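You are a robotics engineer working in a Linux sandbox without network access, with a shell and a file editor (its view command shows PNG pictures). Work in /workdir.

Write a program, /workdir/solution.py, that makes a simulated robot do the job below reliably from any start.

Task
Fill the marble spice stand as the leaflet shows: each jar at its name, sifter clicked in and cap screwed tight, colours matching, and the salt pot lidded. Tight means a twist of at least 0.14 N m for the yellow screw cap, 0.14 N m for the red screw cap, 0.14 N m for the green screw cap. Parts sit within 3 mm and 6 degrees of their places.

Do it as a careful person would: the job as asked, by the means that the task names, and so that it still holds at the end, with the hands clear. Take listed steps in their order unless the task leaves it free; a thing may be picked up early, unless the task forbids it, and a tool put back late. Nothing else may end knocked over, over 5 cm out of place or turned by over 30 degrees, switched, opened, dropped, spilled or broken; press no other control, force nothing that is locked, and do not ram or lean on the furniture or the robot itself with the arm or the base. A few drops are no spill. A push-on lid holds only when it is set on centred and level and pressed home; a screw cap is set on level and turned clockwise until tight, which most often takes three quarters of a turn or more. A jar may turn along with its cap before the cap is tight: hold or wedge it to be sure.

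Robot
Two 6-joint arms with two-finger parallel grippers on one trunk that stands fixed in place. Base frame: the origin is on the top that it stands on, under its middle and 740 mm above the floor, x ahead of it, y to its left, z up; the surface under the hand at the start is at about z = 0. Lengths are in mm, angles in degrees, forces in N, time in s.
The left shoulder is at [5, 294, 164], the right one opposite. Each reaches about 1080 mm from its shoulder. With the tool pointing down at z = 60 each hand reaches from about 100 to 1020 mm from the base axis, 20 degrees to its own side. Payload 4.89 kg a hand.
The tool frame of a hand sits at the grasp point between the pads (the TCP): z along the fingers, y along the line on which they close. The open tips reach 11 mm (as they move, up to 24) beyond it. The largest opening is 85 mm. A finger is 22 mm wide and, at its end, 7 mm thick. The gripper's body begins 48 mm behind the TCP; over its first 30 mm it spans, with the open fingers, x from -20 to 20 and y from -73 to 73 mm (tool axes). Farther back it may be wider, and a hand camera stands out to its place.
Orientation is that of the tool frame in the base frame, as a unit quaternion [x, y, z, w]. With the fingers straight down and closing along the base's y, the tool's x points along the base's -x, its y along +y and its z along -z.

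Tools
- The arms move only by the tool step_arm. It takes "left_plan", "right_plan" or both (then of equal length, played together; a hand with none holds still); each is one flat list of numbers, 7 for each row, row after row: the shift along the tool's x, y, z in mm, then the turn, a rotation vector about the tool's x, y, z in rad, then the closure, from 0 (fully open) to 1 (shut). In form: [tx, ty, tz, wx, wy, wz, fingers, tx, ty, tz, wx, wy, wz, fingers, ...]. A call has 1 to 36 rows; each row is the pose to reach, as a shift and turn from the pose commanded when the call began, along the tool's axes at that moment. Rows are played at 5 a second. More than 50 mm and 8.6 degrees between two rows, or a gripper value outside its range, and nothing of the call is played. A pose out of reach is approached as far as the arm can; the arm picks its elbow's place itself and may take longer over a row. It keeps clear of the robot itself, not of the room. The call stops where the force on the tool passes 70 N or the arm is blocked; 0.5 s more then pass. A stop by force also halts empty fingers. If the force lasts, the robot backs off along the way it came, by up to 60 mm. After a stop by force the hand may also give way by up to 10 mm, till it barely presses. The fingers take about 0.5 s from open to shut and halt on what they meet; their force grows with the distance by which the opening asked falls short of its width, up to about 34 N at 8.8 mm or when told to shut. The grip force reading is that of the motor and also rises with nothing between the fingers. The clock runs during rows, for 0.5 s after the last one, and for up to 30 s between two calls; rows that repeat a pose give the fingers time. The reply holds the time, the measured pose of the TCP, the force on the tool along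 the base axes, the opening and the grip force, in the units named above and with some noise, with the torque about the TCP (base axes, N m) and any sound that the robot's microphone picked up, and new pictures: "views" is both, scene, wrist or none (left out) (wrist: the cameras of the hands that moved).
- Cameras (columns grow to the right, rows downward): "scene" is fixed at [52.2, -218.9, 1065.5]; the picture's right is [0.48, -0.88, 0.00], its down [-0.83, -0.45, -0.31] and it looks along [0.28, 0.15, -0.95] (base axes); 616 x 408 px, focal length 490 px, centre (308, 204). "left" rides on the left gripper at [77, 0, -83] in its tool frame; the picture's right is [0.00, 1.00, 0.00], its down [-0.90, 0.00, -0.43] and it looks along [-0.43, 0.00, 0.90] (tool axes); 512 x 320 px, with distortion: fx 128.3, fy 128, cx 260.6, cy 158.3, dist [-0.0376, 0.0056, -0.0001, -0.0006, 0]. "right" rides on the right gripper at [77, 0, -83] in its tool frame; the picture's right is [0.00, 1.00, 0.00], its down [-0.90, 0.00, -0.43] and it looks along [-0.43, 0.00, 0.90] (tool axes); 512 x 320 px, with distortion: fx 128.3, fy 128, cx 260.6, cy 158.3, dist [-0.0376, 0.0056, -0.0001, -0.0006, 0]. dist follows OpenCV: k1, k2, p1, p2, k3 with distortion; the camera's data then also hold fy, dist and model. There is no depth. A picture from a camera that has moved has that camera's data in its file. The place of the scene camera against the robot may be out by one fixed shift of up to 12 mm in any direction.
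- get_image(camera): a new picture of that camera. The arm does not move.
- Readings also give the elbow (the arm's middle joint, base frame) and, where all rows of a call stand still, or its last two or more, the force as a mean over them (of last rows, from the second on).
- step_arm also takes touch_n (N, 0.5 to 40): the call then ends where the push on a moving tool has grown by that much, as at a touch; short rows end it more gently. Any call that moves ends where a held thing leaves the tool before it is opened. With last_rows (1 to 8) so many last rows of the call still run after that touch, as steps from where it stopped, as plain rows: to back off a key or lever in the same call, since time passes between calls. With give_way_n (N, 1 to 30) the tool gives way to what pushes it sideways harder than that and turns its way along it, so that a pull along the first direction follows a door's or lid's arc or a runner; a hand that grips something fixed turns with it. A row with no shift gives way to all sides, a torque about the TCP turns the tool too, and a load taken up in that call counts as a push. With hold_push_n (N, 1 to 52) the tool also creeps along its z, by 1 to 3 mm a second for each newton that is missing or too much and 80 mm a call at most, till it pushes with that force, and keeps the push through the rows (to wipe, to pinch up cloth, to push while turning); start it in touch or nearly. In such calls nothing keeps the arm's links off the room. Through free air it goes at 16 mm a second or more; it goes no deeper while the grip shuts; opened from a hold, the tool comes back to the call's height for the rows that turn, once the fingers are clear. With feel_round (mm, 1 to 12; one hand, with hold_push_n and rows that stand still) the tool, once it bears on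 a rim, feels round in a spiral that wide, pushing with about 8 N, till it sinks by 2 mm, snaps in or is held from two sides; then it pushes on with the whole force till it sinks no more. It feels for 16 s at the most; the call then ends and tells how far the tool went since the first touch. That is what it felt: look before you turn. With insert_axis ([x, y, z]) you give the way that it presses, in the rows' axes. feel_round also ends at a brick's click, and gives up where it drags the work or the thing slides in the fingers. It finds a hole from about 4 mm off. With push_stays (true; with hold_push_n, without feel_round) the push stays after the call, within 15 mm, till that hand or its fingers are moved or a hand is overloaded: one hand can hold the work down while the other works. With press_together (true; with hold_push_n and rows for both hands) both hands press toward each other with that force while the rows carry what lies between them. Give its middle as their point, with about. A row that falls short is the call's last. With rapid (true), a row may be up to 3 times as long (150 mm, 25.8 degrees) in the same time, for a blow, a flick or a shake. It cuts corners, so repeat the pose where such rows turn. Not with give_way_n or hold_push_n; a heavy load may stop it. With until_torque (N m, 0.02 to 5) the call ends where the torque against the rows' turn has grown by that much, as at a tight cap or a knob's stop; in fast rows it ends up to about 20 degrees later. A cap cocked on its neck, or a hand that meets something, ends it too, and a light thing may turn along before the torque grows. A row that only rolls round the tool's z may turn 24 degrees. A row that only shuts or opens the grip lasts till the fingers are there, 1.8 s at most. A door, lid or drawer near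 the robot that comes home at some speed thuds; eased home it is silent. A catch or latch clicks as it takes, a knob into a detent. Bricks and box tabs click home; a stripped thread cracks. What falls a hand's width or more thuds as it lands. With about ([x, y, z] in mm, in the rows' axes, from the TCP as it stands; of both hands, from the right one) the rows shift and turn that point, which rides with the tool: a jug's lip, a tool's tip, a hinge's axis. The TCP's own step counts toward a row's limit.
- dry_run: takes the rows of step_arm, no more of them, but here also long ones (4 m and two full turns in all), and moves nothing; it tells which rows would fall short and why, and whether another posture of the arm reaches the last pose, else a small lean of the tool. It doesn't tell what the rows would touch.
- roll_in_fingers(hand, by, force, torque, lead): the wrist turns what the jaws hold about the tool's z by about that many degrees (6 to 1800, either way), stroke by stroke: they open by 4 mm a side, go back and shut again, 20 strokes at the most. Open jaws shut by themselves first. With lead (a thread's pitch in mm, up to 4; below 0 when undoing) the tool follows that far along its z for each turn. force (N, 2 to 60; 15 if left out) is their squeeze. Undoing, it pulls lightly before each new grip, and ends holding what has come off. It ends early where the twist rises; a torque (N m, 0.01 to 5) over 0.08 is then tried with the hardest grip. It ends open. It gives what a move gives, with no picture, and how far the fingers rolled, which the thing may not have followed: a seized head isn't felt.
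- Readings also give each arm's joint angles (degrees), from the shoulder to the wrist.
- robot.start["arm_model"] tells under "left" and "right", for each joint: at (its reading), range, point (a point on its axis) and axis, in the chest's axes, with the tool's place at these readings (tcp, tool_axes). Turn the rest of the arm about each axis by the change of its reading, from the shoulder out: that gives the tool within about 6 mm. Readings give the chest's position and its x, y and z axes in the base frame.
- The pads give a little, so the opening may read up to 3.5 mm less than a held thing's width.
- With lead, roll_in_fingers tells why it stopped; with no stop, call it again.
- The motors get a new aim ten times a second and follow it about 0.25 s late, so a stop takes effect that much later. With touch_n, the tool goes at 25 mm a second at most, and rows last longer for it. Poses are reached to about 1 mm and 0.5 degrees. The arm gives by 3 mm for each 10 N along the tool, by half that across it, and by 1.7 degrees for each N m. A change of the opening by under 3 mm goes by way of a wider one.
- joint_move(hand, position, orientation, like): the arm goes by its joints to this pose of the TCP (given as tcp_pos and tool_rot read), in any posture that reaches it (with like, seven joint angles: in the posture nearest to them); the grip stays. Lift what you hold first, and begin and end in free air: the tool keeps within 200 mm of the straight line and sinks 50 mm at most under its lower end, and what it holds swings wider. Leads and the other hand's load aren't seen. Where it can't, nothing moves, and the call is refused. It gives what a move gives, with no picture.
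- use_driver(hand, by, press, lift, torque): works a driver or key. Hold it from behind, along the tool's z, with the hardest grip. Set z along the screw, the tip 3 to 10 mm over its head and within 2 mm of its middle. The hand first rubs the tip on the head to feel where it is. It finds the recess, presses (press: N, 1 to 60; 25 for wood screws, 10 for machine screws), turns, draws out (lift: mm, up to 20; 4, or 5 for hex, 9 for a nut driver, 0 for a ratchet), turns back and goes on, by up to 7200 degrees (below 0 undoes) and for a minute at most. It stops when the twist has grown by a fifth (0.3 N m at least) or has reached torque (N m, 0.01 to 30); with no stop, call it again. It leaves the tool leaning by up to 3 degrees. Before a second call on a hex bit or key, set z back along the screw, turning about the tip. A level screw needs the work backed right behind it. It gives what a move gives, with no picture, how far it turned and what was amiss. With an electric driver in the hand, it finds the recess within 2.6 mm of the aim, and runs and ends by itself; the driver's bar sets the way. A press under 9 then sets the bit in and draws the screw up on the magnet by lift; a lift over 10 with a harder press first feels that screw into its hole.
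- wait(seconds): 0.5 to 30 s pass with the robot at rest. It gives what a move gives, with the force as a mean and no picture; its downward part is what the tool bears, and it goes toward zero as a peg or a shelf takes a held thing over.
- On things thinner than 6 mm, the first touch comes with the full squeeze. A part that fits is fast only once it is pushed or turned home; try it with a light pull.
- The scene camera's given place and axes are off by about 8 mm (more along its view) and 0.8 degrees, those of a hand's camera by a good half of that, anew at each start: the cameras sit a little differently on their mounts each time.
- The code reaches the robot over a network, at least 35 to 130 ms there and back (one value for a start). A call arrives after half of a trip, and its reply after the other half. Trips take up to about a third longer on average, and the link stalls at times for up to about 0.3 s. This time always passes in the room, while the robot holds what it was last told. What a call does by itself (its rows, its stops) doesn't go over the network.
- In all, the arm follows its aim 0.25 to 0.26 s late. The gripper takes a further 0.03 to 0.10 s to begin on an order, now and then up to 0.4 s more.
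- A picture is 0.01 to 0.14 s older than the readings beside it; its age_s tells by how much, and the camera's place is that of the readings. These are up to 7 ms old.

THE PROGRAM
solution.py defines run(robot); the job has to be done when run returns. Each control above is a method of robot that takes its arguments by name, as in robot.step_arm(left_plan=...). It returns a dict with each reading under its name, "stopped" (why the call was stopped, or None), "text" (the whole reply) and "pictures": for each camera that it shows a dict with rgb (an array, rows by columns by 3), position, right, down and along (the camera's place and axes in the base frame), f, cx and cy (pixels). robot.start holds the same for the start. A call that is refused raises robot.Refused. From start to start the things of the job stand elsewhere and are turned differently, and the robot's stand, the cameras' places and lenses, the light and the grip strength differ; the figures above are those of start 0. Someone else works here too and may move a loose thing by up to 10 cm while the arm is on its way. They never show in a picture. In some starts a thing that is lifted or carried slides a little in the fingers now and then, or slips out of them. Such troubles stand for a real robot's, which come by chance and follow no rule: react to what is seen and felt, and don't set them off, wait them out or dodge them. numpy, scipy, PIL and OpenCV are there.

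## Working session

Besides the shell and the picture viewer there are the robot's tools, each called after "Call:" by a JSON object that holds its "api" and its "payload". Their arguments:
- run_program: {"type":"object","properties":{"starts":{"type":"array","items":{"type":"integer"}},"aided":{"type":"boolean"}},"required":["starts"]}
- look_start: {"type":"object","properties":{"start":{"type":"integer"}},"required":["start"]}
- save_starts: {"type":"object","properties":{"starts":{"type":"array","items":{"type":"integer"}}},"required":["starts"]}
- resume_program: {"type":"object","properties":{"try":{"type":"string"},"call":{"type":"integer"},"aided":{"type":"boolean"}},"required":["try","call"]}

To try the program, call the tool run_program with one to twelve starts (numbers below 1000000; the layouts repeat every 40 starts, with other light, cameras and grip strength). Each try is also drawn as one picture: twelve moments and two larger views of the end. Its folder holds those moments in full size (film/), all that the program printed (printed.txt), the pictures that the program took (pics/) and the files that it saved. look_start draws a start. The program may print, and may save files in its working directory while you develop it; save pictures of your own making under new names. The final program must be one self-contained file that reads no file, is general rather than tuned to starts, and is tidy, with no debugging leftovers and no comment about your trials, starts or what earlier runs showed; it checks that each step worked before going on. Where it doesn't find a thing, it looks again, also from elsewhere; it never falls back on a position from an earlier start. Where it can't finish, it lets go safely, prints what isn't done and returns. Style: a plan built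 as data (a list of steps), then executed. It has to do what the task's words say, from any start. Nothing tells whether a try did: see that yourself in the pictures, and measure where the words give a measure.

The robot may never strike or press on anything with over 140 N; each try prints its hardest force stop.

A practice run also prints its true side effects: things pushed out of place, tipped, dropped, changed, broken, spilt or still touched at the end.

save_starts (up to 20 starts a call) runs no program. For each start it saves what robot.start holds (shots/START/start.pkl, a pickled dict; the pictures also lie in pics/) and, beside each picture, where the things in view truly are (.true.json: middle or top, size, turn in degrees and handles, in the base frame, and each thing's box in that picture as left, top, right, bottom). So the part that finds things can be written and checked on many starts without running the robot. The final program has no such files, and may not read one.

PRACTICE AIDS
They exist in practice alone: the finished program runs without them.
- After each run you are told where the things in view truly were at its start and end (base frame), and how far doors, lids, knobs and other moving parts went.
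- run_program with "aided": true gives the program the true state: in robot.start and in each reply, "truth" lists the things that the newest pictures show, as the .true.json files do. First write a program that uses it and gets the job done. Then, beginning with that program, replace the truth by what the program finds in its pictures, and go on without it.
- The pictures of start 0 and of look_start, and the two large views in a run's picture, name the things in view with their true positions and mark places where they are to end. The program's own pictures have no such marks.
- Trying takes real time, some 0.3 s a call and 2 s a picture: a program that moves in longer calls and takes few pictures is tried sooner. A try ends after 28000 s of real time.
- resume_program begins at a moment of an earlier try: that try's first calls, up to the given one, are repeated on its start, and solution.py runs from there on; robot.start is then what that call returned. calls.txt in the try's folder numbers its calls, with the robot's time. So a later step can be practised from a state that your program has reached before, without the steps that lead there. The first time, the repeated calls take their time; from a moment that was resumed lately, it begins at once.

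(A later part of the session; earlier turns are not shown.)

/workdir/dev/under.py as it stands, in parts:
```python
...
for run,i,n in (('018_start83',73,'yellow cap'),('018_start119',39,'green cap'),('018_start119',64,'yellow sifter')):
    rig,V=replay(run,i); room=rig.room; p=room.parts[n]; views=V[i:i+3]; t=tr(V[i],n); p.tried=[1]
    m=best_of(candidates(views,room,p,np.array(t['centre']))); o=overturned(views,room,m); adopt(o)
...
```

```bash
cd /workdir; cat src/55_edges.py src/60_find.py
```

```text
# ------------------------------------------------------------------------- exact poses from edges

# An edge is a set of points with the direction that leads out of the shape; the cue weighs red,
# green and blue so that their sum drops on the way out.
Edges = namedtuple('Edges', 'points outward along cues')
Sighting = namedtuple('Sighting', 'view points pixels normals share')

CUES = {'yellow': (0.5, 0.5, -1), 'red': (1, -0.5, -0.5), 'green': (-0.5, 1, -0.5),
        'blue': (-0.7, -0.3, 1), 'brown': (1, 0, -1), 'white': (0.1, 0.2, 0.7),
        'light': (0.35, 0.35, 0.2), 'deep': (0.14, 0.14, 0.08)}
FAINTEST_EDGE = 3.0


def edges_of(points, outward, along, cue):
    return Edges(*np.broadcast_arrays(points, outward, along, np.array(CUES[cue], float)))


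def joined(edges):
    return Edges(*map(np.vstack, zip(*edges)))


def rectangle_edges(middle, a, b, counts, cue):
    """The sides of the rectangle middle +- a +- b, without their ends."""
    return joined([edges_of(middle + side * out + np.linspace(-1, 1, count + 2)[1:-1, None] * along,
                            side * unit(out), unit(along), cue)
                   for along, out, count in ((a, b, counts[0]), (b, a, counts[1]))
                   for side in (1, -1)])


def stand_edges(eye):
    top = Z * STAND_TOP
    return joined([rectangle_edges(top, X * STAND_HALF[0], Y * STAND_HALF[1], (36, 12), 'white')]
                  + [rectangle_edges(top + (x, STRIP_Y, 0), X * STRIP_HALF[0], Y * STRIP_HALF[1],
                                     (7, 2), colour) for colour, x in POCKETS.items()])


def stand_ends(eye):
    """Those edges of the stand that tell its place lengthwise."""
    edges = stand_edges(eye)
    return Edges(*(field[np.abs(edges.outward[:, 0]) > 0.5] for field in edges))


def drum_edges(eye, piece, cue):
    """The outline of a cylinder as seen from eye, and the rim of its top where that is lit."""
    out = ring(36)
    along, near = np.cross(Z, out), out @ eye > piece.radius
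    edges = []
    for z, up in ((piece.top, 1), (piece.bottom, -1)):
        rim = out * piece.radius + Z * z
        if (eye[2] - z) * up < 0:
            edges.append(edges_of(rim[near], Z * up, along[near], cue))
        else:
            edges.append(edges_of(rim[~near], out[~near], along[~near], cue))
            if up > 0:
                edges.append(edges_of(rim[near], out[near], along[near], 'light'))
    spread = np.degrees(np.arccos(min(piece.radius / np.hypot(*eye[:2]), 1)))
    heights = np.arange(piece.bottom + 3, piece.top - 2, 4.0)[:, None]
    for angle in (spread, -spread) if spread > 25 else ():
        side = turn(Z, heading(eye) + angle) @ X
        edges.append(edges_of(side * piece.radius + Z * heights, side, Z, cue))
    return joined(edges)


def jar_edges(eye):
    """The white neck and the white fields of the labels."""
    body, neck = JAR.pieces
    edges = [drum_edges(eye, neck, 'white')]
    if eye[2] > neck.top + 20:
        out = ring(24)
        edges.append(edges_of(out * NECK_BORE + Z * neck.top, -out, np.cross(Z, out), 'white'))
    for out in ring(4):
        middle = out * body.radius + Z * LABEL_HEIGHT
        if unit(eye - middle) @ out > 0.2:
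            edges.append(rectangle_edges(middle, np.cross(Z, out) * LABEL_HALF[0],
                                         Z * LABEL_HALF[1], (12, 4), 'white'))
    edges = joined(edges)
    core = Solids([box((-20, -20, 0), (20, 20, body.top - 5)), rod(Z * 70, Z * 85, NECK_BORE - 1)])
    return Edges(*(field[~core.hide(eye, edges.points)] for field in edges))


def pot_edges(eye):
    """The rim of the pot; its glossy wall counts only where it is seen from the side."""
    wall, out = POT.pieces[0], ring(30)
    if unit(eye - Z * wall.top)[2] < 0.6:
        return drum_edges(eye, wall, 'blue')
    along, far = np.cross(Z, out), out @ eye < wall.radius
    rim, bore = out * wall.radius + Z * wall.top, out * POT_BORE + Z * wall.top
    return joined([edges_of(rim, out, along, 'white'), edges_of(rim[far], out[far], along[far], 'blue'),
                   edges_of(bore[far], -out[far], along[far], 'white'),
                   edges_of(bore[~far], -out[~far], along[~far], 'blue')])


def part_edges(part, eye):
    if part.kind in (JAR, POT):
        return jar_edges(eye) if part.kind is JAR else pot_edges(eye)
    edges = []
    for piece in part.kind.pieces:
        outline = drum_edges(eye, piece, part.colour)
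        others = [rod(Z * p.bottom, Z * p.top, p.radius) for p in part.kind.pieces if p != piece]
        if others:
            beside = outline.points + 1.5 * outline.outward
            lost = Solids(others).hide(eye, eye + 2 * (beside - eye))
            if piece == part.widest:
                lost &= outline.points[:, 2] != piece.top
                lost |= Solids(others).hide(eye, outline.points)
            outline = Edges(*(field[~lost] for field in outline))
        edges.append(outline)
    return joined(edges)


def underside_edges(part, eye):
    """The rim of a cap's hollow, or of the plug of a sifter or lid."""
    out = ring(30)
    if part.kind is CAP:
        return edges_of(out * CAP_BORE, -out, np.cross(Z, out), 'deep')
    return edges_of(out * part.kind.pieces[0].radius, out, np.cross(Z, out), 'light')


def sight(view, shape, pose, reach, obstacles):
    """Look for the edges of shape up to reach pixels beside where pose puts them."""
    edges = shape(apply(inverse(pose), view.eye))
    seen = view.sees(apply(pose, edges.points), obstacles)
    points, outward, along, cues = (field[seen] for field in edges)
    if len(points) < 8:
        return None
    pixels, beside, ahead = (view.pixels(apply(pose, points + step)) for step in (0, outward, along))
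    normals = unit(ahead - pixels) @ [[0, 1], [-1, 0]]
    normals *= np.sign(((beside - pixels) * normals).sum(axis=1, keepdims=True))
    offsets = np.arange(-reach - 2, reach + 2.01, 0.25)
    probes = (pixels[:, None] + offsets[:, None] * normals[:, None]).astype(np.float32)
    colours = cv2.remap(view.rgb, probes, None, cv2.INTER_CUBIC, borderMode=cv2.BORDER_REPLICATE)
    drop = -4 * gaussian_filter1d((colours * cues[:, None]).sum(axis=2), 2, axis=1, order=1)
    inner = drop[:, 8:-8]
    peaks = (inner >= drop[:, 7:-9]) & (inner > drop[:, 9:-7]) & (inner > FAINTEST_EDGE)
    best = (peaks * inner * (1 - 0.6 * (offsets[8:-8] / reach) ** 2)).argmax(axis=1) + 8
    found = peaks.any(axis=1)
    before, at, after = (drop[found, best[found] + i] for i in (-1, 0, 1))
    offset = offsets[best[found]] + 0.125 * (before - after) / (before - 2 * at + after)
    return Sighting(view, points[found], pixels[found] + offset[:, None] * normals[found],
                    normals[found], 1 / len(points))


def misfit(sighting, pose, mount=None):
    pixels = sighting.view.pixels(apply(pose, sighting.points), mount)
    return ((pixels - sighting.pixels) * sighting.normals).sum(axis=1)


def support(views, shape, pose, obstacles):
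    """For each view, the share of the visible edges that lie right where pose puts them."""
    sightings = [sight(view, shape, pose, 2.5, obstacles) for view in views]
    return [(np.abs(misfit(s, pose)) < 0.8).sum() * s.share for s in sightings if s]


def agreement(views, shape, pose, obstacles=None):
    return np.mean(support(views, shape, pose, obstacles) or [0])


def robust_step(residuals, prior, scale):
    """The parameters that make residuals small, heeding outliers little and prior lightly."""
    values = np.zeros(len(prior))
    start = residuals(values)
    slope = np.array([(residuals(step) - start) / 0.01 for step in 0.01 * np.eye(len(prior))]).T
    for _ in range(8):
        weighted = slope.T / (1 + ((start + slope @ values) / scale) ** 2)
        values = -np.linalg.solve(weighted @ slope + np.diag(prior), weighted @ start)
    return values


def fit_edges(views, shape, pose, free, obstacles=None, reaches=(4, 3, 2, 2, 1.5, 1.5)):
    """Move pose till the edges match; free lists the ways it may move, along its own axes."""
    ways = np.eye(6)[list(free)]
    for reach in reaches:
        sightings = [s for s in (sight(v, shape, pose, reach, obstacles) for v in views) if s]
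        if sum(len(s.points) for s in sightings) < 8:
            break
        pivot = make_pose(Z * np.vstack([s.points for s in sightings])[:, 2].mean())

        def moved(values):
            return pose @ pivot @ small_pose(values @ ways) @ inverse(pivot)

        pose = moved(robust_step(lambda v: np.concatenate([misfit(s, moved(v)) for s in sightings]),
                                 ways @ [1, 1, 1, 3, 3, 3] * reach ** 3 / 200, reach / 4))
    return pose


def calibrate(hand, views, stand, obstacles):
    """Find how the hand's camera sits on its mount, from views of the stand; gives the stand."""
    ways = np.eye(6)[[0, 1, 5]]
    for reach in (9, 7, 5, 4, 3, 2, 1.5, 1.5):
        sightings = [s for s in (sight(v, stand_edges, stand, reach, obstacles) for v in views) if s]
        step = robust_step(lambda v: np.concatenate(
            [misfit(s, stand @ small_pose(v[6:] @ ways), hand.mount + v[:6]) for s in sightings]),
            np.r_[np.full(3, 0.05), np.full(3, 2.0), np.full(3, 0.01)], reach / 5)
        hand.mount += step[:6]
        stand = stand @ small_pose(step[6:] @ ways)
    return stand


# --------------------------------------------------------------------------------- finding things

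Match = namedtuple('Match', 'score part pose flat')
# A vantage puts the camera at a bearing and radius from the thing to be seen, with the hand at a
# height and yaw.  Bearing and yaw count from the direction in which the arm reaches out.
Vantage = namedtuple('Vantage', 'bearing radius height yaw')

CLOSE_BY = [Vantage(90, 100, CRUISE, 0), Vantage(-90, 100, CRUISE, 0), Vantage(180, 80, CRUISE, 0)]
ALL_ROUND = [Vantage(120, 90, CRUISE, -60), Vantage(180, 120, 200, 0), Vantage(240, 90, CRUISE, 60)]
FROM_AFAR = [Vantage(120, 140, 220, -45), Vantage(180, 100, 240, 0), Vantage(240, 140, 220, 45)]
# Place, yaw and pitch of the left tool for a survey of the counter; the right one mirrors them.
# Toward the sides an arm's shoulder sweeps low over the counter, so the middle is seen first.
MIDDLE = [((420, 150, 260), 0, 22), ((390, 170, 250), 0, 0), ((330, 130, 230), -10, -35),
          ((300, 200, 250), -60, -30)]
SIDES = [((420, 290, 260), 0, 22), ((390, 400, 250), 0, 0), ((300, 300, 260), -60, -20)]
OUTSKIRTS = [((470, 480, 230), 20, 10), ((400, 560, 230), 60, 0), ((440, 60, 230), -20, 20),
             ((200, 150, 230), -80, 0), ((120, 170, 250), -110, 0)]
GOOD_MATCH, GOOD_SUPPORT, FAINT_LIKENESS, CLEAR_LIKENESS = 0.36, 0.55, 0.33, 0.5


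def best_of(matches):
    return max(matches, key=lambda match: match.score, default=None)


def measure(views, room, part, guess):
    """The part's exact pose near guess: flat on counter or board if that fits, else as it is."""
    obstacles, shape = room.obstacles([part]), partial(part_edges, part)
    top = Z * part.kind.pieces[-1 if part.kind is not LID else 1].top

    def fit(pose, flat, reaches):
        pose = fit_edges(views, shape, pose, (0, 1, 5) if flat else range(6), obstacles, reaches)
        return Match(agreement(views, shape, pose, obstacles), part, pose, flat)

    best = fit(guess, False, (4, 3, 2, 2, 1.5, 1.5))
    place, axes = apply(best.pose, top) * [1, 1, 0], level(best.pose)[:3, :3]
    over_counter = obstacles.gaps(np.r_[place + Z * BOARD_TOP, 0][None])[0] > 0
    if over_counter and tilt_of(best.pose) < 60 and best.pose[2, 3] < BOARD_TOP + 30:
        flat = best_of(fit(make_pose(place + Z * z, axes), True, (4, 3, 2, 1.5))
                       for z in (0, BOARD_TOP))
        best = best_of([best, fit(flat.pose, False, (2, 2, 1.5, 1.5))])
        on_edge = -1 < room.beside_boards(place[None])[0] < part.kind.pieces[0].radius - 3
        if flat.score > best.score - (0.0 if on_edge else 0.12) or tilt_of(best.pose) < 4:
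            best = flat
    rivals = [p for p in room.parts.values() if p.kind is part.kind]
    alike = {p: likeness(views, part_sketch(p), best.pose[None])[0] for p in rivals}
    return best._replace(score=best.score * alike[part] * (alike[part] == max(alike.values())))


def overturned(views, room, match):
    """A match for the part lying upside down at the same place, scored by its underside."""
    part, obstacles = match.part, room.obstacles([match.part])
    x, y, _ = apply(match.pose, Z * part.height / 2)
    poses = (fit_edges(views, partial(part_edges, part), make_pose(place, turn(X, 180)), (0, 1),
                       obstacles) for place in ((x, y, z + part.height) for z in (0, BOARD_TOP)))
    return best_of(Match(agreement(views, partial(underside_edges, part), pose, obstacles),
                         part, pose, False) for pose in poses)


def candidates(views, room, part, near=None):
    """Matches for the part wherever one of its clues shows."""
    obstacles, sketch, matches = room.obstacles([part]), part_sketch(part), []
    for clue in clues(part):
        for spot in spots(views, clue, obstacles, near):
            shown = best_views(views, spot, obstacles, 5)
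            if len(shown) >= 2:
                pose, score = evolve(shown, sketch, resting_poses(part, clue, spot),
                                     (4, 4, 4, 8, 8, 8), Z * clue.anchor)
                if score > 0.3:
                    matches.append(measure(shown, room, part, pose))
    return matches


def adopt(match):
    match.part.pose, match.part.flat = match.pose, match.flat


def place_parts(views, room, parts):
    """Give each of the parts its best match whose place is not taken by a better one."""
    for part in parts:
        part.pose = None
    matches = [match for part in parts for match in candidates(views, room, part)]
    for match in sorted(matches, key=lambda match: -match.score):
        middle = apply(match.pose, Z * match.part.height / 2)
        if (match.part.pose is None and match.score > GOOD_MATCH / 2
                and room.obstacles().gaps(np.r_[middle, 8][None])[0] > 0):
            adopt(match)


def hands_by_nearness(rig, point):
    return sorted(rig.hands, key=lambda hand: hand.distance_to(point))


def viewpoints(hands, point, vantage, without):
    """Hands and poses that have point in sight, those nearest to the vantage first."""
    def cost(option):
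        rank, swerve, farther, yaw, pitch = option
        return 3 * rank + abs(swerve) / 35 + farther / 50 + abs(yaw) / 60 + abs(pitch) / 25

    room = hands[0].room
    obstacles = room.obstacles([hand.load for hand in hands])
    in_between = room.obstacles([*without, *(hand.load for hand in hands)])
    around = point + ring(6) * 25
    options = itertools.product(range(len(hands)), (0, 35, -35, 70, -70), (0, 50, 110),
                                (0, 40, -40, 80, -80, 120, -120, 180), (0, 20, -20, 45))
    for rank, swerve, farther, yaw, pitch in sorted(options, key=cost):
        hand = hands[rank]
        ahead = hand.bearing_of(point)
        eye = point + turn(Z, ahead + vantage.bearing + swerve) @ X * (vantage.radius + farther)
        axes = pointing_down(ahead + vantage.yaw + yaw, pitch)
        pose = hand.raised(make_pose((eye - axes @ CAMERA) * [1, 1, 0], axes), vantage.height)
        posture = hand.posture_at(pose)
        if (hand.clear([posture], obstacles, 8)
                and Outlook(hand, pose, posture).sees(around, in_between).mean() > 0.8):
            yield hand, pose


def look_at(hands, point, vantage, without=()):
    """A view of point from as near to the vantage as one of the hands can get, or None."""
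    for hand, pose in itertools.islice(viewpoints(hands, point, vantage, without), 8):
        if hand.reach(pose):
            return View(hand)
    return None


def look_over(hands, point, vantages, without=()):
    views = (look_at(hands, point, vantage, without) for vantage in vantages)
    return [view for view in views if view]


def survey(rig, stations):
    views = []
    for hand in rig.hands:
        side = -MIRROR[hand.side][1]
        for place, yaw, pitch in stations:
            pose = make_pose(np.array(place) * [1, side, 1], pointing_down(yaw * side, pitch))
            if hand.reach(pose):
                views.append(View(hand))
    return views


def place_furniture(views, room):
    room.leaflet, _ = search_level(views, leaflet_sketch(), range(420, 600, 12),
                                   range(-220, 260, 15))
    room.dish, _ = search_level(views, slab_sketch(DISH_HALF, 15, 'blue'), range(500, 700, 12),
                                range(300, 760, 12))
    room.left_wall = search_left_wall(views)
    for side, half in BOARD_HALVES.items():
        ys = -MIRROR[side][1] * np.arange(120, 520, 20)
        room.boards[side], _ = search_level(views, slab_sketch(half, BOARD_TOP, 'light'),
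                                            range(200, 460, 20), ys, range(-24, 25, 12))


def get_bearings(rig):
    """Survey the counter, calibrate both cameras on the stand and find the parts."""
    room = rig.room
    for hand in rig.hands:
        hand.slide(shifted(hand.pose, Z * max(340 - hand.pose[2, 3], 0)))
        hand.slide(shifted(hand.pose, X * min(400 - hand.pose[0, 3], 0)))
    for _ in range(4):
        views = survey(rig, MIDDLE)
        place_furniture(views, room)
        room.stand, _ = search_stand(views)
        obstacles = room.obstacles(['stand'])
        for hand in rig.hands:
            views += look_over([hand], apply(room.stand, Z * STAND_TOP), ALL_ROUND, ['stand'])
            own = [view for view in views if view.side == hand.side]
            room.stand = calibrate(hand, own, room.stand, obstacles)
        agreed = support(views, stand_edges, room.stand, obstacles) or [0]
        if np.percentile(agreed, 15) > GOOD_SUPPORT:
            place_parts(views, room, [part for part in room.parts.values() if part.kind is JAR])
            views += survey(rig, SIDES)
            place_furniture(views, room)
            place_parts(views, room, room.parts.values())
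            return
        for hand in rig.hands:
            hand.mount[:] = 0
    raise Trouble('the stand is not to be found')


def review(views, room, parts):
    """Follow those of the parts that the views show to have been moved."""
    for part in parts:
        shown = best_views(views, part.middle, room.obstacles([part]), 3)
        if len(shown) >= 2 and likeness(shown, part_sketch(part), part.pose[None]) < FAINT_LIKENESS:
            match = best_of(candidates(views, room, part, part.middle))
            if match and match.score > GOOD_MATCH:
                adopt(match)


def inspect(rig, part):
    """Look the part over from close by; tells whether it is now known well enough to be gripped."""
    before = part.middle
    views = look_over(hands_by_nearness(rig, before), before, CLOSE_BY, [part])
    if len(views) < 2:
        return False
    review(views, rig.room, [p for p in rig.room.loose_parts() if p is not part])
    match = best_of([measure(views, rig.room, part, part.pose),
                     *candidates(views, rig.room, part, before)])
    if part.tried and part.kind.name in UPSIDE_DOWN_GRIPS and match.score > 0:
        other = overturned(views, rig.room, match)
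        match = other if other.score > GOOD_SUPPORT else match
    if match.score < GOOD_MATCH:
        return False
    adopt(match)
    agreed = support(views, partial(part_edges, part), part.pose, rig.room.obstacles([part]))
    return np.linalg.norm(part.middle - before) < 30 and min(agreed) > 0.4


def search_around(rig, part):
    if part.pose is not None:
        views = look_over(hands_by_nearness(rig, part.middle), part.middle, FROM_AFAR,
                          ['stand', *rig.room.parts.values()])
        match = best_of(candidates(views, rig.room, part))
        if match and match.score > GOOD_MATCH / 2:
            adopt(match)


def search_everywhere(rig, part):
    views = survey(rig, MIDDLE + SIDES + OUTSKIRTS)
    place_furniture(views, rig.room)
    if not track_stand(views, rig.room, rig.room.stand):
        locate_stand(views, rig.room)
    place_parts(views, rig.room, [p for p in rig.room.parts.values() if not p.fitted])


def find(rig, part):
    """Make sure of the part's pose, searching ever wider if it is not where it was."""
    for search in (None, search_around, search_everywhere):
        if search:
            search(rig, part)
        if part.pose is not None and any(inspect(rig, part) for _ in range(2)):
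            return
    raise Trouble(f'the {part.name} is not to be found')


def track_stand(views, room, guess):
    """Refine the stand's pose; tells whether the views show it about where it is guessed."""
    before = room.stand
    room.place_stand(guess)
    obstacles = room.obstacles(['stand'])
    pose = fit_edges(views, stand_edges, guess, (0, 1, 5), obstacles, (4, 3, 2, 1.5, 1.5))
    seen = all(agreement(views, shape, pose, obstacles) > GOOD_SUPPORT
               for shape in (stand_edges, stand_ends))
    room.place_stand(pose if seen else before)
    return seen


def locate_stand(views, room):
    """Search the views for the stand; tells whether they show it."""
    pose, alike = search_stand(views)
    pose = fit_edges(views, stand_edges, pose, (0, 1, 5), None, (8, 6, 4))
    return alike > CLEAR_LIKENESS and track_stand(views, room, pose)


def find_stand(hand):
    room = hand.room
    for _ in range(3):
        views = look_over([hand], apply(room.stand, Z * STAND_TOP), FROM_AFAR,
                          ['stand', *room.parts.values()])
        if locate_stand(views, room):
            return
    raise Trouble('the stand is not to be found')


def track_part(view, room, part, pose, without=()):
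    """The pose shifted over the counter till it fits the view, and the support for it there."""
    obstacles, shape = room.obstacles([part, *without]), partial(part_edges, part)
    upright = tilt_of(pose) < 1
    pose = fit_edges([view], shape, pose, (0, 1, 5) if upright else (0, 1, 2), obstacles,
                     (4, 3, 2, 1.5))
    return pose, agreement([view], shape, pose, obstacles)
```

```bash
cd /workdir; cat src/70_grasp.py src/80_skills.py src/90_plan.py
```

```text
# --------------------------------------------------------------------- picking up and setting down

# A grasp is a hand, a grip, the opening to come with, the tool's pose and the part's pose in it.
Grasp = namedtuple('Grasp', 'hand grip opening pose hold')

OWN_GROUND = 265.0      # this near to its base an arm is in the way of the other one
EASY_REACH = 760.0
NEAREST_TIPS = {64: 82.0, 58: 89.0, 50: 96.0}   # how near to a base the tips get at each lean
LEANS = [0] + [side * lean for lean in (15, 30, 40, 50, 60, 70) for side in (1, -1)]
CROSSWISE = [side * lean for lean in (75, 90, 105, 120, 135) for side in (1, -1)]
FROM_BELOW = [side * lean for lean in (130, 140) for side in (1, -1)]


def holding(grip, lean):
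    """The pose in the tool of a part gripped with the fingers leaning so far from its axis.

    In a shallow grip, leaning fingers bear near their lower corner.  None if too little bears.
    """
    angle, aside = np.radians(abs(lean)), grip.aside * np.sign(lean)
    drop = grip.depth + 2.6 - (11 - abs(aside)) * np.sin(angle)
    depth = min(grip.depth, drop / max(abs(np.cos(angle)), 0.01))
    axes = pointing_down(0, lean)
    place = Z * grip.height - axes @ (aside, 0, tip_reach(grip.width) - depth)
    return inverse(make_pose(place, axes)) if depth > 1.8 else None


def holdings(part, grips, leans):
    """Each grip, lean and hold in which the part bears on the pads and clears the knuckles."""
    for grip, lean in itertools.product(grips, leans):
        hold = holding(grip, lean)
        if hold is not None and Solids(part.solids(hold)).gaps(knuckle_balls(grip.width)).min() > 2:
            yield grip, lean, hold


def standoff(part, hold):
    """How far the fingers must go back to be well clear of a part held thus."""
    return tip_reach(0) - apply(hold, part.corners())[:, 2].min() + 12


def spun(pose, yaw):
    return pose @ make_pose(axes=turn(Z, yaw))


def yaw_of(pose):
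    return heading(np.cross(pose[:3, 1], Z))


def awkwardness(hand, pose, obstacles):
    """A cost for bending the wrist and for coming near to things; infinite if out of reach."""
    posture = hand.posture_at(pose)
    if not hand.clear([posture], obstacles, 2):
        return np.inf
    yaw = wrapped(yaw_of(pose) - hand.bearing_of(pose[:3, 3]))
    return (abs(yaw) / 90 + ((180 - tilt_of(pose)) / 45) ** 2
            + max(16 - posture.room_gap(obstacles), 0) / 5 + max(12 - posture.self_gap(), 0) / 5)


def above_ground(room, pose, narrow, wide):
    """Whether the corners of the finger tips stay off counter and boards between two openings."""
    corners = apply(pose, [(x, side * (width / 2 + out), tip_reach(width))
                           for width in np.linspace(narrow, wide, 4)
                           for x in (-11, 11) for side in (-1, 1) for out in (0, 7.5)])
    return np.all(corners[:, 2] > room.ground(corners, 3) + 0.8)


def way_in(hand, pose, back):
    return [hand.raised(backed(pose, back)), backed(pose, back), pose]


def grasps(hands, part, grips, leans):
    """The possible grasps with these hands, grips and leans, the best first."""
    room, options = hands[0].room, []
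    obstacles = room.obstacles([part, *room.under(part)])
    for (rank, hand), (grip, lean, hold), slack in itertools.product(
            enumerate(hands), holdings(part, grips, leans), (24, 12)):
        opening = grip.width + slack
        for yaw in range(0, 360, grip.step):
            pose = spun(part.pose, yaw) @ inverse(hold)
            if abs(pose[2, 1]) < 0.4 and above_ground(room, pose, grip.width, opening):
                repeats = sum(np.exp(-rows_needed(pose, old) / 4) for old in part.tried)
                cost = (awkwardness(hand.supposing(opening), pose, obstacles) + 2 * rank
                        + 2 * grips.index(grip) + (lean / 45) ** 2 + 6 * abs(pose[2, 1])
                        + (24 - slack) / 6 + 3 * repeats)
                options += [(cost, Grasp(hand, grip, opening, pose, hold))] * int(cost < np.inf)
    for _, grasp in sorted(options, key=lambda option: option[0]):
        hand = grasp.hand.supposing(grasp.opening)
        laden = hand.supposing(grasp.grip.width, part, grasp.hold)
        way = way_in(hand, grasp.pose, standoff(part, grasp.hold))
        if (hand.can_pass(way, obstacles) and hand.has_room(way)
                and laden.can_pass([way[1], laden.raised(way[1])], obstacles, -2)):
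            yield grasp


def seat_pose(hand, part, grip, hold):
    """The best pose for the tool to bring the part, held thus, to its seat; None if none works."""
    room = hand.room
    obstacles = room.obstacles([part, *room.stack(part)])
    laden, bare = hand.supposing(grip.width, part, hold), hand.supposing(grip.width + 12)
    poses = [spun(room.seat(part), yaw) @ inverse(hold) for yaw in range(0, 360, grip.step)]
    costs = np.array([awkwardness(bare, pose, obstacles) for pose in poses])
    if part.kind is CAP:
        costs = np.max([np.roll(costs, steps) for steps in range(-6, 7)], axis=0) + costs / 10
    for cost, pose in sorted(zip(costs, poses), key=lambda option: option[0]):
        if cost < np.inf and bare.can_pass([laden.raised(pose), pose], obstacles):
            return pose
    return None


def free_spots(hand, part):
    """Level places with room around them and in easy reach, the nearest to the part first."""
    room = hand.room
    points = grid(range(220, 541, 20), range(-480, 481, 20), 0).reshape(-1, 3)
    points[:, 2] = room.ground(points)
    gaps = room.obstacles([part]).gaps(np.c_[points + 12 * Z, np.zeros(len(points))])
    distances = np.linalg.norm((points - part.middle)[:, :2], axis=1)
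    own, other = hand.distance_to(points), hand.other.distance_to(points)
    handy = (np.minimum(own, other) > OWN_GROUND + 10) & (own < EASY_REACH)
    off_edges = np.abs(room.beside_boards(points) - 6) > 40
    good = (gaps > 55) & off_edges & handy & (distances > 40)
    chosen = []
    for point in points[good][np.argsort((distances - 4 * np.minimum(gaps, 100))[good])]:
        if all(np.linalg.norm(point - other) > 50 for other in chosen):
            chosen.append(point)
    return chosen[:12]


def rest_pose(hand, part, grip, hold, tilt=0):
    """A pose for the tool that puts the part, held thus, on a free spot; None if none works.

    With a tilt of 90 the part is laid down, so that it is easy to raise from there.
    """
    room = hand.room
    obstacles, back = room.obstacles([part]), standoff(part, hold)
    laden, bare = hand.supposing(grip.width, part, hold), hand.supposing(grip.width + 16)
    for spot in free_spots(hand, part):
        options = []
        for yaw, spin in itertools.product(range(0, 360, 30), (0, 180) if tilt else [0]):
            axes = turn(Z, yaw) @ turn(Y, tilt) @ turn(Z, spin)
            rest = make_pose(spot - axes[:, 2] * part.height / 2, axes)
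            rest = shifted(rest, Z * (spot[2] - part.lowest(rest)))
            cost = awkwardness(bare, rest @ inverse(hold), obstacles)
            if tilt:
                raising = spun(rest, spin) @ inverse(holding(grip, 45))
                cost += min(awkwardness(h.supposing(grip.width + 24), raising, obstacles)
                            for h in hand.rig.hands)
            options.append((cost, rest @ inverse(hold)))
        for cost, pose in sorted(options, key=lambda option: option[0]):
            way = way_in(bare, pose, back)
            if (cost < np.inf and above_ground(room, pose, grip.width, bare.width)
                    and bare.can_pass(way, obstacles, 6) and bare.has_room(way)
                    and laden.can_pass([laden.raised(pose), pose], obstacles, 6)):
                return pose
    return None


def take(part, grasp):
    """Close the fingers on the part, checking on the way that it is still there."""
    hand, room, back = grasp.hand, grasp.hand.room, standoff(part, grasp.hold)
    part.tried.append(grasp.pose)
    hand.set_fingers(grasp.opening)
    top, before, pose = way_in(hand, grasp.pose, back)
    hand.travel(top, [before, pose])
    hand.lower(before)
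    expected = grasp.pose @ grasp.hold
    view = View(hand)
    seen, agreed = track_part(view, room, part, expected)
    aside = np.cross((seen - expected)[:3, 3], unit(part.middle - view.eye))
    if agreed < 0.4 or np.linalg.norm(aside) > 4.5:
        raise Trouble(f'the {part.name} is not where it was')
    part.pose = seen if part.flat else expected
    pose = part.pose @ inverse(grasp.hold)
    hand.settle(backed(pose, back))
    hand.lower(pose)
    hand.settle(pose)
    hand.set_fingers(0)
    if abs(hand.width - grasp.grip.width) > 3:
        raise Trouble(f'the fingers have not closed on the {part.name} as they should')
    hand.load, hand.grip, hand.hold = part, grasp.grip, inverse(hand.pose) @ part.pose
    hand.hold[1, 3] -= apply(hand.hold, Z * grasp.grip.height)[1]


def check_hold(hand, view):
    """Follow the load if it has slid down in the fingers."""
    part, grip, view = hand.load, hand.grip, view.of_load()
    down = unit(-view.tool[2, :3] * [1, 0, 1])
    holds = np.array([shifted(hand.hold, down * slide)
                      for slide in np.arange(part.height - grip.height + grip.depth)])
    alike = likeness([view], part_sketch(part), view.tool @ holds)
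    if alike.max() > alike[0] + 0.2:
        agreed = [agreement([view], partial(part_edges, part), pose) for pose in view.tool @ holds]
        hand.hold = holds[np.argmax(alike + agreed)]


def release(hand, slack=12):
    hand.load.pose, hand.load = hand.pose @ hand.hold, None
    hand.set_fingers(hand.grip.width + slack)


def set_down_here(hand):
    """Lower the load till it rests on something, and let go of it."""
    back = standoff(hand.load, hand.hold)
    hand.feel(shifted(hand.pose, Z * (-10 - hand.underside(hand.pose))), 3, shift=2)
    release(hand, 16)
    hand.withdraw(back)


def set_down(hand):
    """Put the load on a free, level spot, upright if it can be done, and let go of it."""
    part = hand.load
    check_hold(hand, View(hand))
    poses = (rest_pose(hand, part, hand.grip, hand.hold, tilt) for tilt in (0, 90))
    pose = next((pose for pose in poses if pose is not None), None)
    if pose is None:
        raise Trouble(f'there is no place to set the {part.name} down')
    hand.travel(hand.raised(pose), way_in(hand, pose, standoff(part, hand.hold)))
    if hand.feel(shifted(pose, Z * 14)):
        spot = apply(pose @ hand.hold, Z * part.height / 2) * [1, 1, 0]
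        hand.room.touched.append(rod(spot, spot + Z * 30, 30))
        raise Trouble('something stands on the spot that seemed free')
    set_down_here(hand)


def handlings(part):
    """Grips, leans and destination for each way to handle the part, the most direct first."""
    main = part.kind.grips[:1]
    if part.flat:
        yield main, [0], seat_pose
    if tilt_of(part.pose) < 45:
        yield part.kind.grips, LEANS, rest_pose
    elif tilt_of(part.pose) > 150 and part.kind.name in UPSIDE_DOWN_GRIPS:
        yield [UPSIDE_DOWN_GRIPS[part.kind.name]], FROM_BELOW, partial(rest_pose, tilt=90)
    else:
        yield main, LEANS, rest_pose
        yield part.kind.grips, CROSSWISE, partial(rest_pose, tilt=90)


def choose_grasp(rig, part):
    """A grasp, or None, and whether it serves for the seat.

    A hand keeps away from the other one's base if it can.
    """
    both = hands_by_nearness(rig, part.middle)
    for hands in [both] if both[0].distance_to(part.middle) > OWN_GROUND else [both[:1], both[1:]]:
        for grips, leans, destination in handlings(part):
            useless = set()
            for grasp in grasps(hands, part, grips, leans):
                key = grasp.hand, grasp.hold.tobytes()
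                if key not in useless:
                    if destination(grasp.hand, part, grasp.grip, grasp.hold) is not None:
                        return grasp, destination is seat_pose
                    useless.add(key)
    return None, False


def draw_out(rig, part):
    """Pinch a part that is too near to an arm's base, and draw it outward.

    The robot lets its fingers come that near only if they stay just above the counter.
    """
    hand = hands_by_nearness(rig, part.middle)[0]
    obstacles, ahead = rig.room.obstacles([part]), hand.bearing_of(part.middle)
    for lean, yaw in itertools.product(NEAREST_TIPS, sorted(range(-50, 51, 10), key=abs)):
        axes, outward = pointing_down(ahead + yaw, -lean), turn(Z, ahead + yaw) @ X
        short = max(NEAREST_TIPS[lean] - hand.distance_to(part.middle), -4)
        width = np.ptp(apply(part.pose, part.corners()) @ axes[:, 1])
        bare = hand.supposing(min(width + 12, OPEN))
        tip = part.middle * [1, 1, 0] + short * outward + 1.2 * Z
        pose = make_pose(tip - axes @ (-11, 0, tip_reach(min(width, OPEN))), axes)
        entry, drawn = shifted(pose, 36 * outward), shifted(part.pose, 36 * outward)
        way = way_in(bare, entry, 8)
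        if (width < OPEN - 6 and bare.can_pass(way, obstacles, -4)
                and above_ground(rig.room, entry, width, bare.width)
                and obstacles.gaps(place_balls(drawn, part.balls())).min() > 4
                and hand.reach(way[0], [*way, pose])):
            hand.set_fingers(bare.width)
            hand.lower(way[1])
            hand.settle(entry)
            hand.feel(pose, shift=4)
            hand.set_fingers(0)
            hand.slide(entry, 4)
            hand.set_fingers(bare.width)
            hand.withdraw(8)
            part.pose = drawn
            return
    raise Trouble(f'the {part.name} is out of reach')


# ------------------------------------------------------------------------------- fitting the parts

TIGHT = 0.25            # N m
THREAD_PITCH = 3.0


def look_at_seat(hand, part, yaw):
    """Look straight down on the part's seat, following the stand if it has been moved."""
    room = hand.room
    for _ in range(3):
        seat = apply(room.seat(part), Z * part.height * part.fitted)
        point = np.r_[seat[:2], max(seat[2] + 10, STAND_TOP)]
        yaw_here = wrapped(yaw - hand.bearing_of(point))
        view = look_at([hand], point, Vantage(yaw_here + 180, 20, CRUISE + 10, yaw_here),
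                       ['stand', part, *room.stack(part)])
        if view and track_stand([view], room, room.stand):
            return view
        find_stand(hand)
    raise Trouble('the stand does not show as it should')


def note_play(view, room, vessel):
    """Measure how a jar or pot sits in its pocket; tells whether it shows there."""
    pose, agreed = track_part(view, room, vessel, room.seat(vessel))
    play = room.play[vessel.pocket] @ inverse(room.seat(vessel)) @ pose
    if agreed < 0.35 or np.linalg.norm(play[:3, 3]) > 3:
        return False
    room.play[vessel.pocket] = make_pose(play[:3, 3])
    room.place_stand(room.stand)
    return True


def lower_onto_seat(hand):
    """Lower the load till it rests on its seat, feeling round for the way in if it catches."""
    room, part, kind = hand.room, hand.load, hand.load.kind
    check_hold(hand, View(hand))
    for _ in range(3):
        pose = seat_pose(hand, part, hand.grip, hand.hold)
        if pose is None:
            break
        view = look_at_seat(hand, part, yaw_of(pose))
        check_hold(hand, view)
        if len(room.stack(part)) == 1:
            note_play(view, room, room.stack(part)[0])
        pose = seat_pose(hand, part, hand.grip, hand.hold)
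        if pose is None:
            break
        hand.travel(hand.raised(pose, max(CRUISE, kind.seat + kind.lead_in + 15)))
        hover = shifted(pose, Z * (kind.lead_in + 5))
        if not hand.feel(hover):
            hand.settle(hover)
            touched = hand.feel(shifted(pose, Z * -7), 7, shift=3)
            if touched and hand.pose[2, 3] - pose[2, 3] > kind.resting:
                hand.play([hand.pose], hold_push_n=10, feel_round=3)
            if touched and -4 < hand.pose[2, 3] - pose[2, 3] <= kind.resting:
                return
        hand.withdraw()
    raise Trouble(f'the {part.name} does not go onto its seat')


def is_seated(room, part):
    offset = inverse(room.seat(part)) @ part.pose
    return np.hypot(*offset[:2, 3]) < 3 and abs(offset[2, 3]) < part.kind.resting and tilt_of(offset) < 5


def seated_grasp(rig, part):
    """A grasp for a part that rests on its seat already, or None."""
    grip, proud = part.kind.grips[0], part.pose[2, 3] - part.kind.seat
    for hand in hands_by_nearness(rig, part.middle):
        pose = seat_pose(hand, part, grip, holding(grip, 0))
        if pose is not None:
            pose = shifted(pose, Z * max(proud, 0))
            return Grasp(hand, grip, grip.width + 12, pose, holding(grip, 0))
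    return None


def set_on(rig, part):
    """Bring the part onto its seat; gives the hand, which still holds it there.

    A part that leans, lies or is hard to get at is first stood on a free spot.  A sifter or cap
    that is on its jar already is not lifted, since the jar might come along.
    """
    for _ in range(6):
        find(rig, part)
        grasp = part.kind in (SIFTER, CAP) and is_seated(rig.room, part) and seated_grasp(rig, part)
        if grasp:
            take(part, grasp)
            return grasp.hand
        grasp, direct = choose_grasp(rig, part)
        if grasp is None:
            draw_out(rig, part)
            continue
        take(part, grasp)
        grasp.hand.withdraw(standoff(part, grasp.hold))
        if direct:
            lower_onto_seat(grasp.hand)
            return grasp.hand
        set_down(grasp.hand)
    raise Trouble(f'the {part.name} will not stand level')


def press(hand, part, force):
    """Press on the part with shut fingers; gives how far it then stands proud of its seat."""
    top = apply(hand.room.seat(part), Z * (part.height + tip_reach(0)))
    pose = make_pose(top, pointing_down(yaw_of(hand.pose)))
    hand.slide(shifted(pose, Z * 14))
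    hand.set_fingers(0)
    hand.settle(shifted(pose, Z * 14))
    hand.feel(shifted(pose, Z * (-6 - force / 2)), force, shift=2)
    proud = hand.pose[2, 3] - pose[2, 3]
    hand.withdraw()
    return proud


def roll(hand, degrees):
    """Turn the cap between the fingers; tells whether it became tight."""
    reply = hand.rig.call('roll_in_fingers', hand=hand.side, by=degrees, force=25,
                          torque=TIGHT if degrees > 0 else 4 * TIGHT,
                          lead=THREAD_PITCH * np.sign(degrees))
    return 'torque asked for' in str(reply['stopped'])


def stand_in_pocket(rig, part):
    hand = set_on(rig, part)
    release(hand)
    hand.withdraw()
    part.fitted = True
    view = look_at_seat(hand, part, yaw_of(hand.pose))
    if not (note_play(view, rig.room, part) or inspect(rig, part) and is_seated(rig.room, part)):
        raise Trouble(f'the {part.name} does not show in its pocket')


def click_in(rig, part):
    hand = set_on(rig, part)
    release(hand)
    if abs(press(hand, part, 15)) > 1.2:
        raise Trouble(f'the {part.name} has not clicked in')


def screw_tight(rig, part):
    hand = set_on(rig, part)
    grip_pose = hand.pose
    tight = roll(hand, 900) or roll(hand, 360)
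    part.pose, hand.load, hand.opening = rig.room.seat(part), None, hand.width
    proud = press(hand, part, 6)
    if tight and proud > 1.5:
        unscrew(hand, part, grip_pose)
        raise Trouble(f'the {part.name} has jammed on its neck')
    if not tight or proud < -2.5:
        raise Trouble(f'the {part.name} is not tight')


def unscrew(hand, part, pose):
    hand.set_fingers(hand.grip.width + 16)
    hand.lower(pose)
    roll(hand, -720)
    if abs(hand.width - hand.grip.width) < 3:
        hand.load, hand.opening = part, 0.0
    else:
        hand.opening = hand.width


def press_home(rig, part):
    hand = set_on(rig, part)
    release(hand)
    if abs(press(hand, part, 30)) > 1.5:
        raise Trouble(f'the {part.name} is not home')
    room = rig.room
    view = look_at_seat(hand, part, yaw_of(hand.pose))
    part.pose, agreed = track_part(view, room, part, room.seat(part), room.stack(part))
    offset = apply(inverse(room.stand), part.middle) - X * POCKETS[part.pocket]
    if agreed > GOOD_SUPPORT and np.hypot(*offset[:2]) > 2.3:
        raise Trouble(f'the {part.name} is not centred')


def free_hand(hand, put_away):
    """Bring the hand, empty, to cruising height."""
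    if hand.load:
        hand.withdraw()
        put_away(hand)
    if hand.opening == 0 and hand.width > 2:
        hand.set_fingers(hand.width + 14)
    if hand.underside(hand.pose) < CRUISE - 5:
        hand.withdraw(15)


def clear_hands(rig):
    """Let go of what is held, on a free spot if it can be done, and take both hands home."""
    for put_away in (set_down, set_down, set_down_here):
        try:
            for hand in rig.hands:
                free_hand(hand, put_away)
            rig.go_home()
            return
        except Trouble as trouble:
            print(trouble)


# ------------------------------------------------------------------------------------- the plan

# A step is a panel of the leaflet; the parts of one panel may be fitted in any order.
Step = namedtuple('Step', 'skill parts')

ROUNDS, ATTEMPTS = 2, 3
PLAN = [
    Step(stand_in_pocket, ['turmeric jar', 'paprika jar', 'parsley jar']),
    Step(click_in, ['yellow sifter', 'red sifter', 'green sifter']),
    Step(screw_tight, ['yellow cap', 'red cap', 'green cap']),
    Step(stand_in_pocket, ['salt pot']),
    Step(press_home, ['salt pot lid']),
]


def attempt(rig, skill, part):
    try:
        skill(rig, part)
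        part.fitted, part.pose = True, rig.room.seat(part)
    except Trouble as trouble:
        part.fitted = False
        print(f'{part.name}: {trouble}')
        clear_hands(rig)


def carry_out(rig, step):
    """Fit the step's parts, beginning with those that are most in the way of an arm."""
    def elbow_room(part):
        return 0 if part.pose is None else min(hand.distance_to(part.middle) for hand in rig.hands)

    parts = sorted((rig.room.parts[name] for name in step.parts), key=elbow_room)
    for part in parts * ROUNDS:
        for _ in range(ATTEMPTS):
            if not part.fitted:
                attempt(rig, step.skill, part)
    if not all(part.fitted for part in parts):
        raise Trouble('the later steps cannot be taken')


def run(robot):
    rig = Rig(robot)
    try:
        get_bearings(rig)
        for step in PLAN:
            carry_out(rig, step)
    except Trouble as trouble:
        print(trouble)
    clear_hands(rig)
    undone = [part.name for part in rig.room.parts.values() if not part.fitted]
    print(f'Not done: {", ".join(undone)}' if undone else 'The spice stand is filled.')
```

```bash
cd /workdir; sed -i 's/p.tried=\[1\]/p.tried=[np.eye(4)]/' dev/under.py; time python3 dev/under.py 1; cat dev/x1.py; cat dev/x2.py; cat dev/log.py; cat dev/hooks.py
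```

```text
yellow cap score 0.76 under 1.00 [ 0.04 -0.18  0.  ] [0.68 0.86 1.  ]
  afar [(np.float64(0.92), array([ 0., -0.,  0.]))]
  lean 130.0 tool 50.0 [ 426.11 -336.13   32.05]
green cap score 0.65 under 0.70 [ 0.24 -0.01  0.  ] [0.68 0.84 0.84]
  afar [(np.float64(0.83), array([-0., -0.,  0.]))]
  lean 130.0 tool 50.0 [ 400.1  -495.11   24.05]
yellow sifter score 0.23 under 0.89 [-0.36  0.76  0.  ] [0.94 0.89 0.98]
  afar [(np.float64(0.92), array([ 0.,  0., -9.]))]
  lean 130.0 tool 50.0 [ 533.77 -423.92   27.78]


def _truth(p):
    t=_G.T[_N.get(p.name,p.name)]; return f"true {t['centre']} tilt {t['tilt']}"

def _drop(rig, part, rnd):
    for _ in range(3):
        find(rig, part)
        grasp, direct = choose_grasp(rig, part)
        take(part, grasp); hand=grasp.hand
        hand.withdraw(standoff(part, grasp.hold))
        if direct: break
        set_down(hand)
    spot=free_spots(hand,part)[rnd.integers(3)]
    goal=hand.raised(make_pose(spot,pointing_down(hand.bearing_of(spot))))
    hand.travel(goal)
    d=turn(Z,rnd.uniform(0,360))@X
    speed=rnd.uniform(10,40)
    hand.slide(shifted(goal,-d*speed*3))
    here=hand.pose; plan=[]
    for i in range(1,6):
        r=difference(here,shifted(here,d*speed*i)); plan+=[*r[:3],0,0,0,1.0 if i<2 else 1-(grasp.grip.width+12)/85]
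    rig.call('step_arm',**{hand.side+'_plan':[float(x) for x in plan]})
    hand.opening=grasp.grip.width+12
    part.pose,part.flat,hand.load=rig.room.landing(part,goal@hand.hold),False,None
    views=look_over([hand],part.middle,FROM_AFAR[1:2])
    _log('DROPPED',part.name,'speed',round(speed*5),'guess',part.middle,_truth(part))

def _run(robot):
    rig=Rig(robot); room=rig.room; get_bearings(rig); rnd=np.random.default_rng(int(abs(room.stand[0,3])))
    lying=[p for p in room.parts.values() if p.kind is JAR and tilt_of(p.pose)>60]
    for p in lying+[room.parts[n] for n in (('red sifter','red cap','salt pot lid') if not lying else ())]:
        try:
            find(rig,p); _log('BEFORE',p.name,_truth(p)); draw_out(rig,p); e=p.middle; find(rig,p); _log('AFTER',p.name,'expected',e,_truth(p))
        except Trouble as t: clear_hands(rig)
    bad=set()
    names=['red sifter','red cap','salt pot lid','green sifter','yellow cap']*3 if not lying else ['salt pot','paprika jar','green cap','yellow sifter']*3
    for n in names:
        p=room.parts[n]
        if n in bad or rig.reading['t']>520: continue
        try:
            _drop(rig,p,rnd); t=_G.T[_N.get(n,n)]
            if t['tilt']>60 and p.kind is not JAR and not (p.kind is POT and t['tilt']<120):
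                bad.add(n); p.pose=make_pose((*t['centre'][:2],0)); _G.stack.append('flipped'); look_over(hands_by_nearness(rig,p.middle),p.middle,CLOSE_BY+FROM_AFAR,[p]); _G.stack.pop()
        except Trouble as t: clear_hands(rig); bad.add(n)
    clear_hands(rig)


def _truth(p):
    t=_G.T[_N.get(p.name,p.name)]; return f"true {t['centre']} tilt {t['tilt']} r {_G.rig.right.distance_to(np.array(t['centre'])):.0f} b {_G.rig.right.bearing_of(np.array(t['centre'])):.0f}"

def _shove(rig,p,r):
    hand=rig.right; b=hand.bearing_of(p.middle); d=turn(Z,b)@X; axes=pointing_down(b,-62); corner=axes@(-11,0,tip_reach(0))
    at=lambda R,z: make_pose(SHOULDER*[1,1,0]+d*R+Z*z-corner,axes)
    r0=hand.distance_to(p.middle); hand.set_fingers(0)
    hand.travel(hand.raised(at(r0+35,7)),[at(r0+35,7),at(r+20,7)]); hand.lower(at(r0+35,7)); hand.feel(at(r+19,7),10); hand.slide(at(r0+35,7)); hand.withdraw()
    p.pose=make_pose(SHOULDER*[1,1,0]+d*r)

def _run(robot):
    rig=Rig(robot); room=rig.room; get_bearings(rig)
    p=min((q for q in room.parts.values() if q.kind is SIFTER and q.pose is not None),key=lambda q:rig.right.distance_to(q.middle))
    for r in (79,82):
      try:
        find(rig,p); _log('START',p.name,_truth(p)); _shove(rig,p,r)
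        for _ in range(4):
            find(rig,p); _log('NOW',p.name,_truth(p))
            if choose_grasp(rig,p)[0]: break
            draw_out(rig,p)
      except Trouble as t: _log(t); clear_hands(rig)
    clear_hands(rig)


# ---- development hooks: log only, never change what the program does
import pickle, time, traceback, functools
np.set_printoptions(precision=1, suppress=True, linewidth=200)
_N = {'turmeric jar':'square turmeric jar','paprika jar':'square paprika jar','parsley jar':'square parsley jar','yellow cap':'yellow screw cap','red cap':'red screw cap','green cap':'green screw cap'}
class _G: part=None; rig=None; T={}; D=[]; depth=0; stack=[]; f=None; calls=0; fresh=set()
def _log(*a):
    _G.f.write(f'{_G.rig.reading["t"]:6.1f} #{_G.calls:<4}' + '  '*_G.depth + ' '.join(str(x) for x in a) + '\n'); _G.f.flush()
def _err(part, pose):
    t=_G.T.get(_N.get(part.name,part.name))
    if not t or pose is None: return ''
    m=apply(pose,Z*part.height/2); s=f'err {m-t["centre"]} tilt {tilt_of(pose):.1f}/{t["tilt"]}'
    if part.kind is JAR and t['tilt']<10: s+=f' dyaw {wrapped(heading(pose[:3,0])-t["yaw"],90):.1f}'
    return s+('' if t['name'] in _G.fresh else ' (old)')
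def _serr():
    t=_G.T.get('marble spice stand'); s=_G.rig.room.stand
    return f'stand err {s[:2,3]-t["centre"][:2]} {wrapped(heading(s[:3,0])-t["yaw"]):.1f}' if t and s is not None else ''
_call=Rig.call
def _c(self, control, **k):
    _G.rig=self; _G.calls+=1
    r=_call(self, control, **k)
    if r.get('truth'):
        _G.fresh={t['name'] for t in r['truth']}
        for t in r['truth']: _G.T[t['name']]=t
    txt=r.get('text','')
    heard=[l for l in txt.split('\n') if 'heard' in l and 'nothing' not in l]
    opts={a:b for a,b in k.items() if 'plan' not in a and a!='camera'}
    heard+=[l[:260] for l in txt.split('\n') if 'short' in l and control=='step_arm']
    if r.get('stopped') or heard or control not in ('step_arm','get_image') or set(opts)-{'touch_n'}:
        side=k.get('hand') or ('left' if 'left_plan' in k else 'right')
        st=str(r.get('stopped')); st='touch' if 'changed by as much as was asked' in st else st[:200]
        _log('>',side[0],' '.join(f'{a}={b}' for a,b in opts.items() if a!='hand'),'|',st,*heard,np.array(r[side+'_tcp_pos']),'F',np.array(r[side+'_contact_force']),'w',r[side+'_grip_width'],{a:b for a,b in r.items() if not a.startswith(("left","right","chest","stopped")) and a not in('text','pictures','truth','t','stopped','heard')} or '')
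    return r
Rig.call=_c
_vinit=View.__init__
def _v(self, hand):
    _vinit(self, hand); rig=hand.rig; room=rig.room; self.index=len(_G.D)
    pic=dict(rig.reading['pictures'][hand.side]); pic['rgb']=cv2.imencode('.png',np.asarray(pic['rgb']))[1]
    _G.D.append(dict(part=_G.part,tag='/'.join(_G.stack),side=hand.side,reading={k:v for k,v in rig.reading.items() if k not in('pictures','arm_model','text','truth')},pic=pic,truth=dict(_G.T),
        load=hand.load and hand.load.name,hold=hand.hold,grip=hand.grip and tuple(hand.grip),mount=hand.mount.copy(),call=_G.calls,
        room=dict(stand=room.stand,leaflet=room.leaflet,dish=room.dish,boards=dict(room.boards),left_wall=room.left_wall,play=dict(room.play)),parts={n:(p.pose,p.flat,p.fitted) for n,p in room.parts.items()}))
View.__init__=_v
def _wrap(name, after=None, before=None):
    if name not in globals(): return
    f=globals()[name]
    @functools.wraps(f)
    def g(*a, **k):
        if name=='attempt': _G.part=a[2].name
        if before: _log(name, before(*a, **k)); _G.depth+=1
        _G.stack.append(name); t0=time.process_time()
        try: r=f(*a, **k)
        except Trouble as e:
            if not getattr(e,'seen',0): e.seen=1; _log('TROUBLE in',name,':',e,*[f"{h.side[0]} {h.pose[:3,3]} F {np.array(h.read('contact_force'))} w {h.width}" for h in _G.rig.hands])
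            raise
        finally: _G.stack.pop(); _G.depth-=bool(before)
        msg=after and after(r, *a, **k)
        if msg: _log(name, f'v{len(_G.D)-1}', msg)
        return r
    globals()[name]=g
exec(_HOOKS)
_run=run
def run(robot):
    _G.f=open('log.txt','w')
    try: _run(robot)
    except Exception: traceback.print_exc(); _G.f.write(traceback.format_exc())
    finally:
        _log('END cpu',round(time.process_time()),'views',len(_G.D)); pickle.dump(_G.D,open('data.pkl','wb'))
_wrap('get_bearings', lambda r,rig: _serr()+''.join(f'\n        {p.name}: {None if p.pose is None else p.middle} flat {p.flat} {_err(p,p.pose)}' for p in rig.room.parts.values()))
_wrap('attempt', None, lambda rig,skill,p: '=========== '+p.name)
_wrap('survey')
_wrap('inspect', lambda r,rig,p: f'{r} {p.middle} flat {p.flat} {_err(p,p.pose)}')
_wrap('search_around', None, lambda rig,p: p.name)
_wrap('search_everywhere', None, lambda rig,p: p.name)
_wrap('find_stand', None, lambda *a: '')
_wrap('take', lambda r,p,g: f'done w {g.hand.width}', lambda p,g: f'{g.hand.side} grip {g.grip.width} open {g.opening} lean {180-tilt_of(g.hold):.0f} tooltilt {180-tilt_of(g.pose):.0f} yaw {yaw_of(g.pose):.0f}')
_wrap('track_part', lambda r,v,room,p,pose,*a,**k: f'{p.name} agreed {r[1]:.2f} moved {r[0][:3,3]-pose[:3,3]} {_err(p,r[0])}')
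_wrap('track_stand', lambda r,*a,**k: f'{r} {_serr()}')
_wrap('check_hold', lambda r,h,v: f'{_err(h.load,v.tool@h.hold)} gripz {inverse(h.hold)[2,3]:.1f}')
_wrap('set_down', None, lambda h,*a: '')
_wrap('release', lambda r,h,*a: f'{h.pose[:3,3]}')
_wrap('press', lambda r,*a: f'{r}')
_wrap('locate_stand', lambda r,*a: f'{r} {_serr()}')
_wrap('adopt', lambda r,m: f'{m.part.name} score {m.score:.2f} {m.part.middle} {_err(m.part,m.pose)}' if 'review' in _G.stack or 'search_around' in _G.stack else None)
_wrap('review')
_wrap('look_at_seat')
_wrap('set_on')
_wrap('draw_out', None, lambda rig,p: p.name)Traceback (most recent call last):
  File "/workdir/dev/under.py", line 13, in <module>
    p=rig.room.parts.get(V[i].d['part'])
                         ~~~~~~^^^^^^^^
KeyError: 'part'

real	0m9.513s
user	0m9.631s
sys	0m1.020s
```

```bash
cd /workdir; sed -i "s/V\[i\].d\['part'\]/V[i].d.get('part')/" dev/under.py; time python3 dev/under.py 1 | tail -5
```

```text
  afar [(np.float64(0.92), array([ 0.,  0., -9.]))]
  lean 130.0 tool 50.0 [ 533.77 -423.92   27.78]
sifter 61 [0.29 0.34 0.37]
cap 37 [0.   0.07 0.17]
lid 12 [0.19 0.24 0.28]
real	0m47.344s
user	0m42.345s
sys	0m6.140s
```

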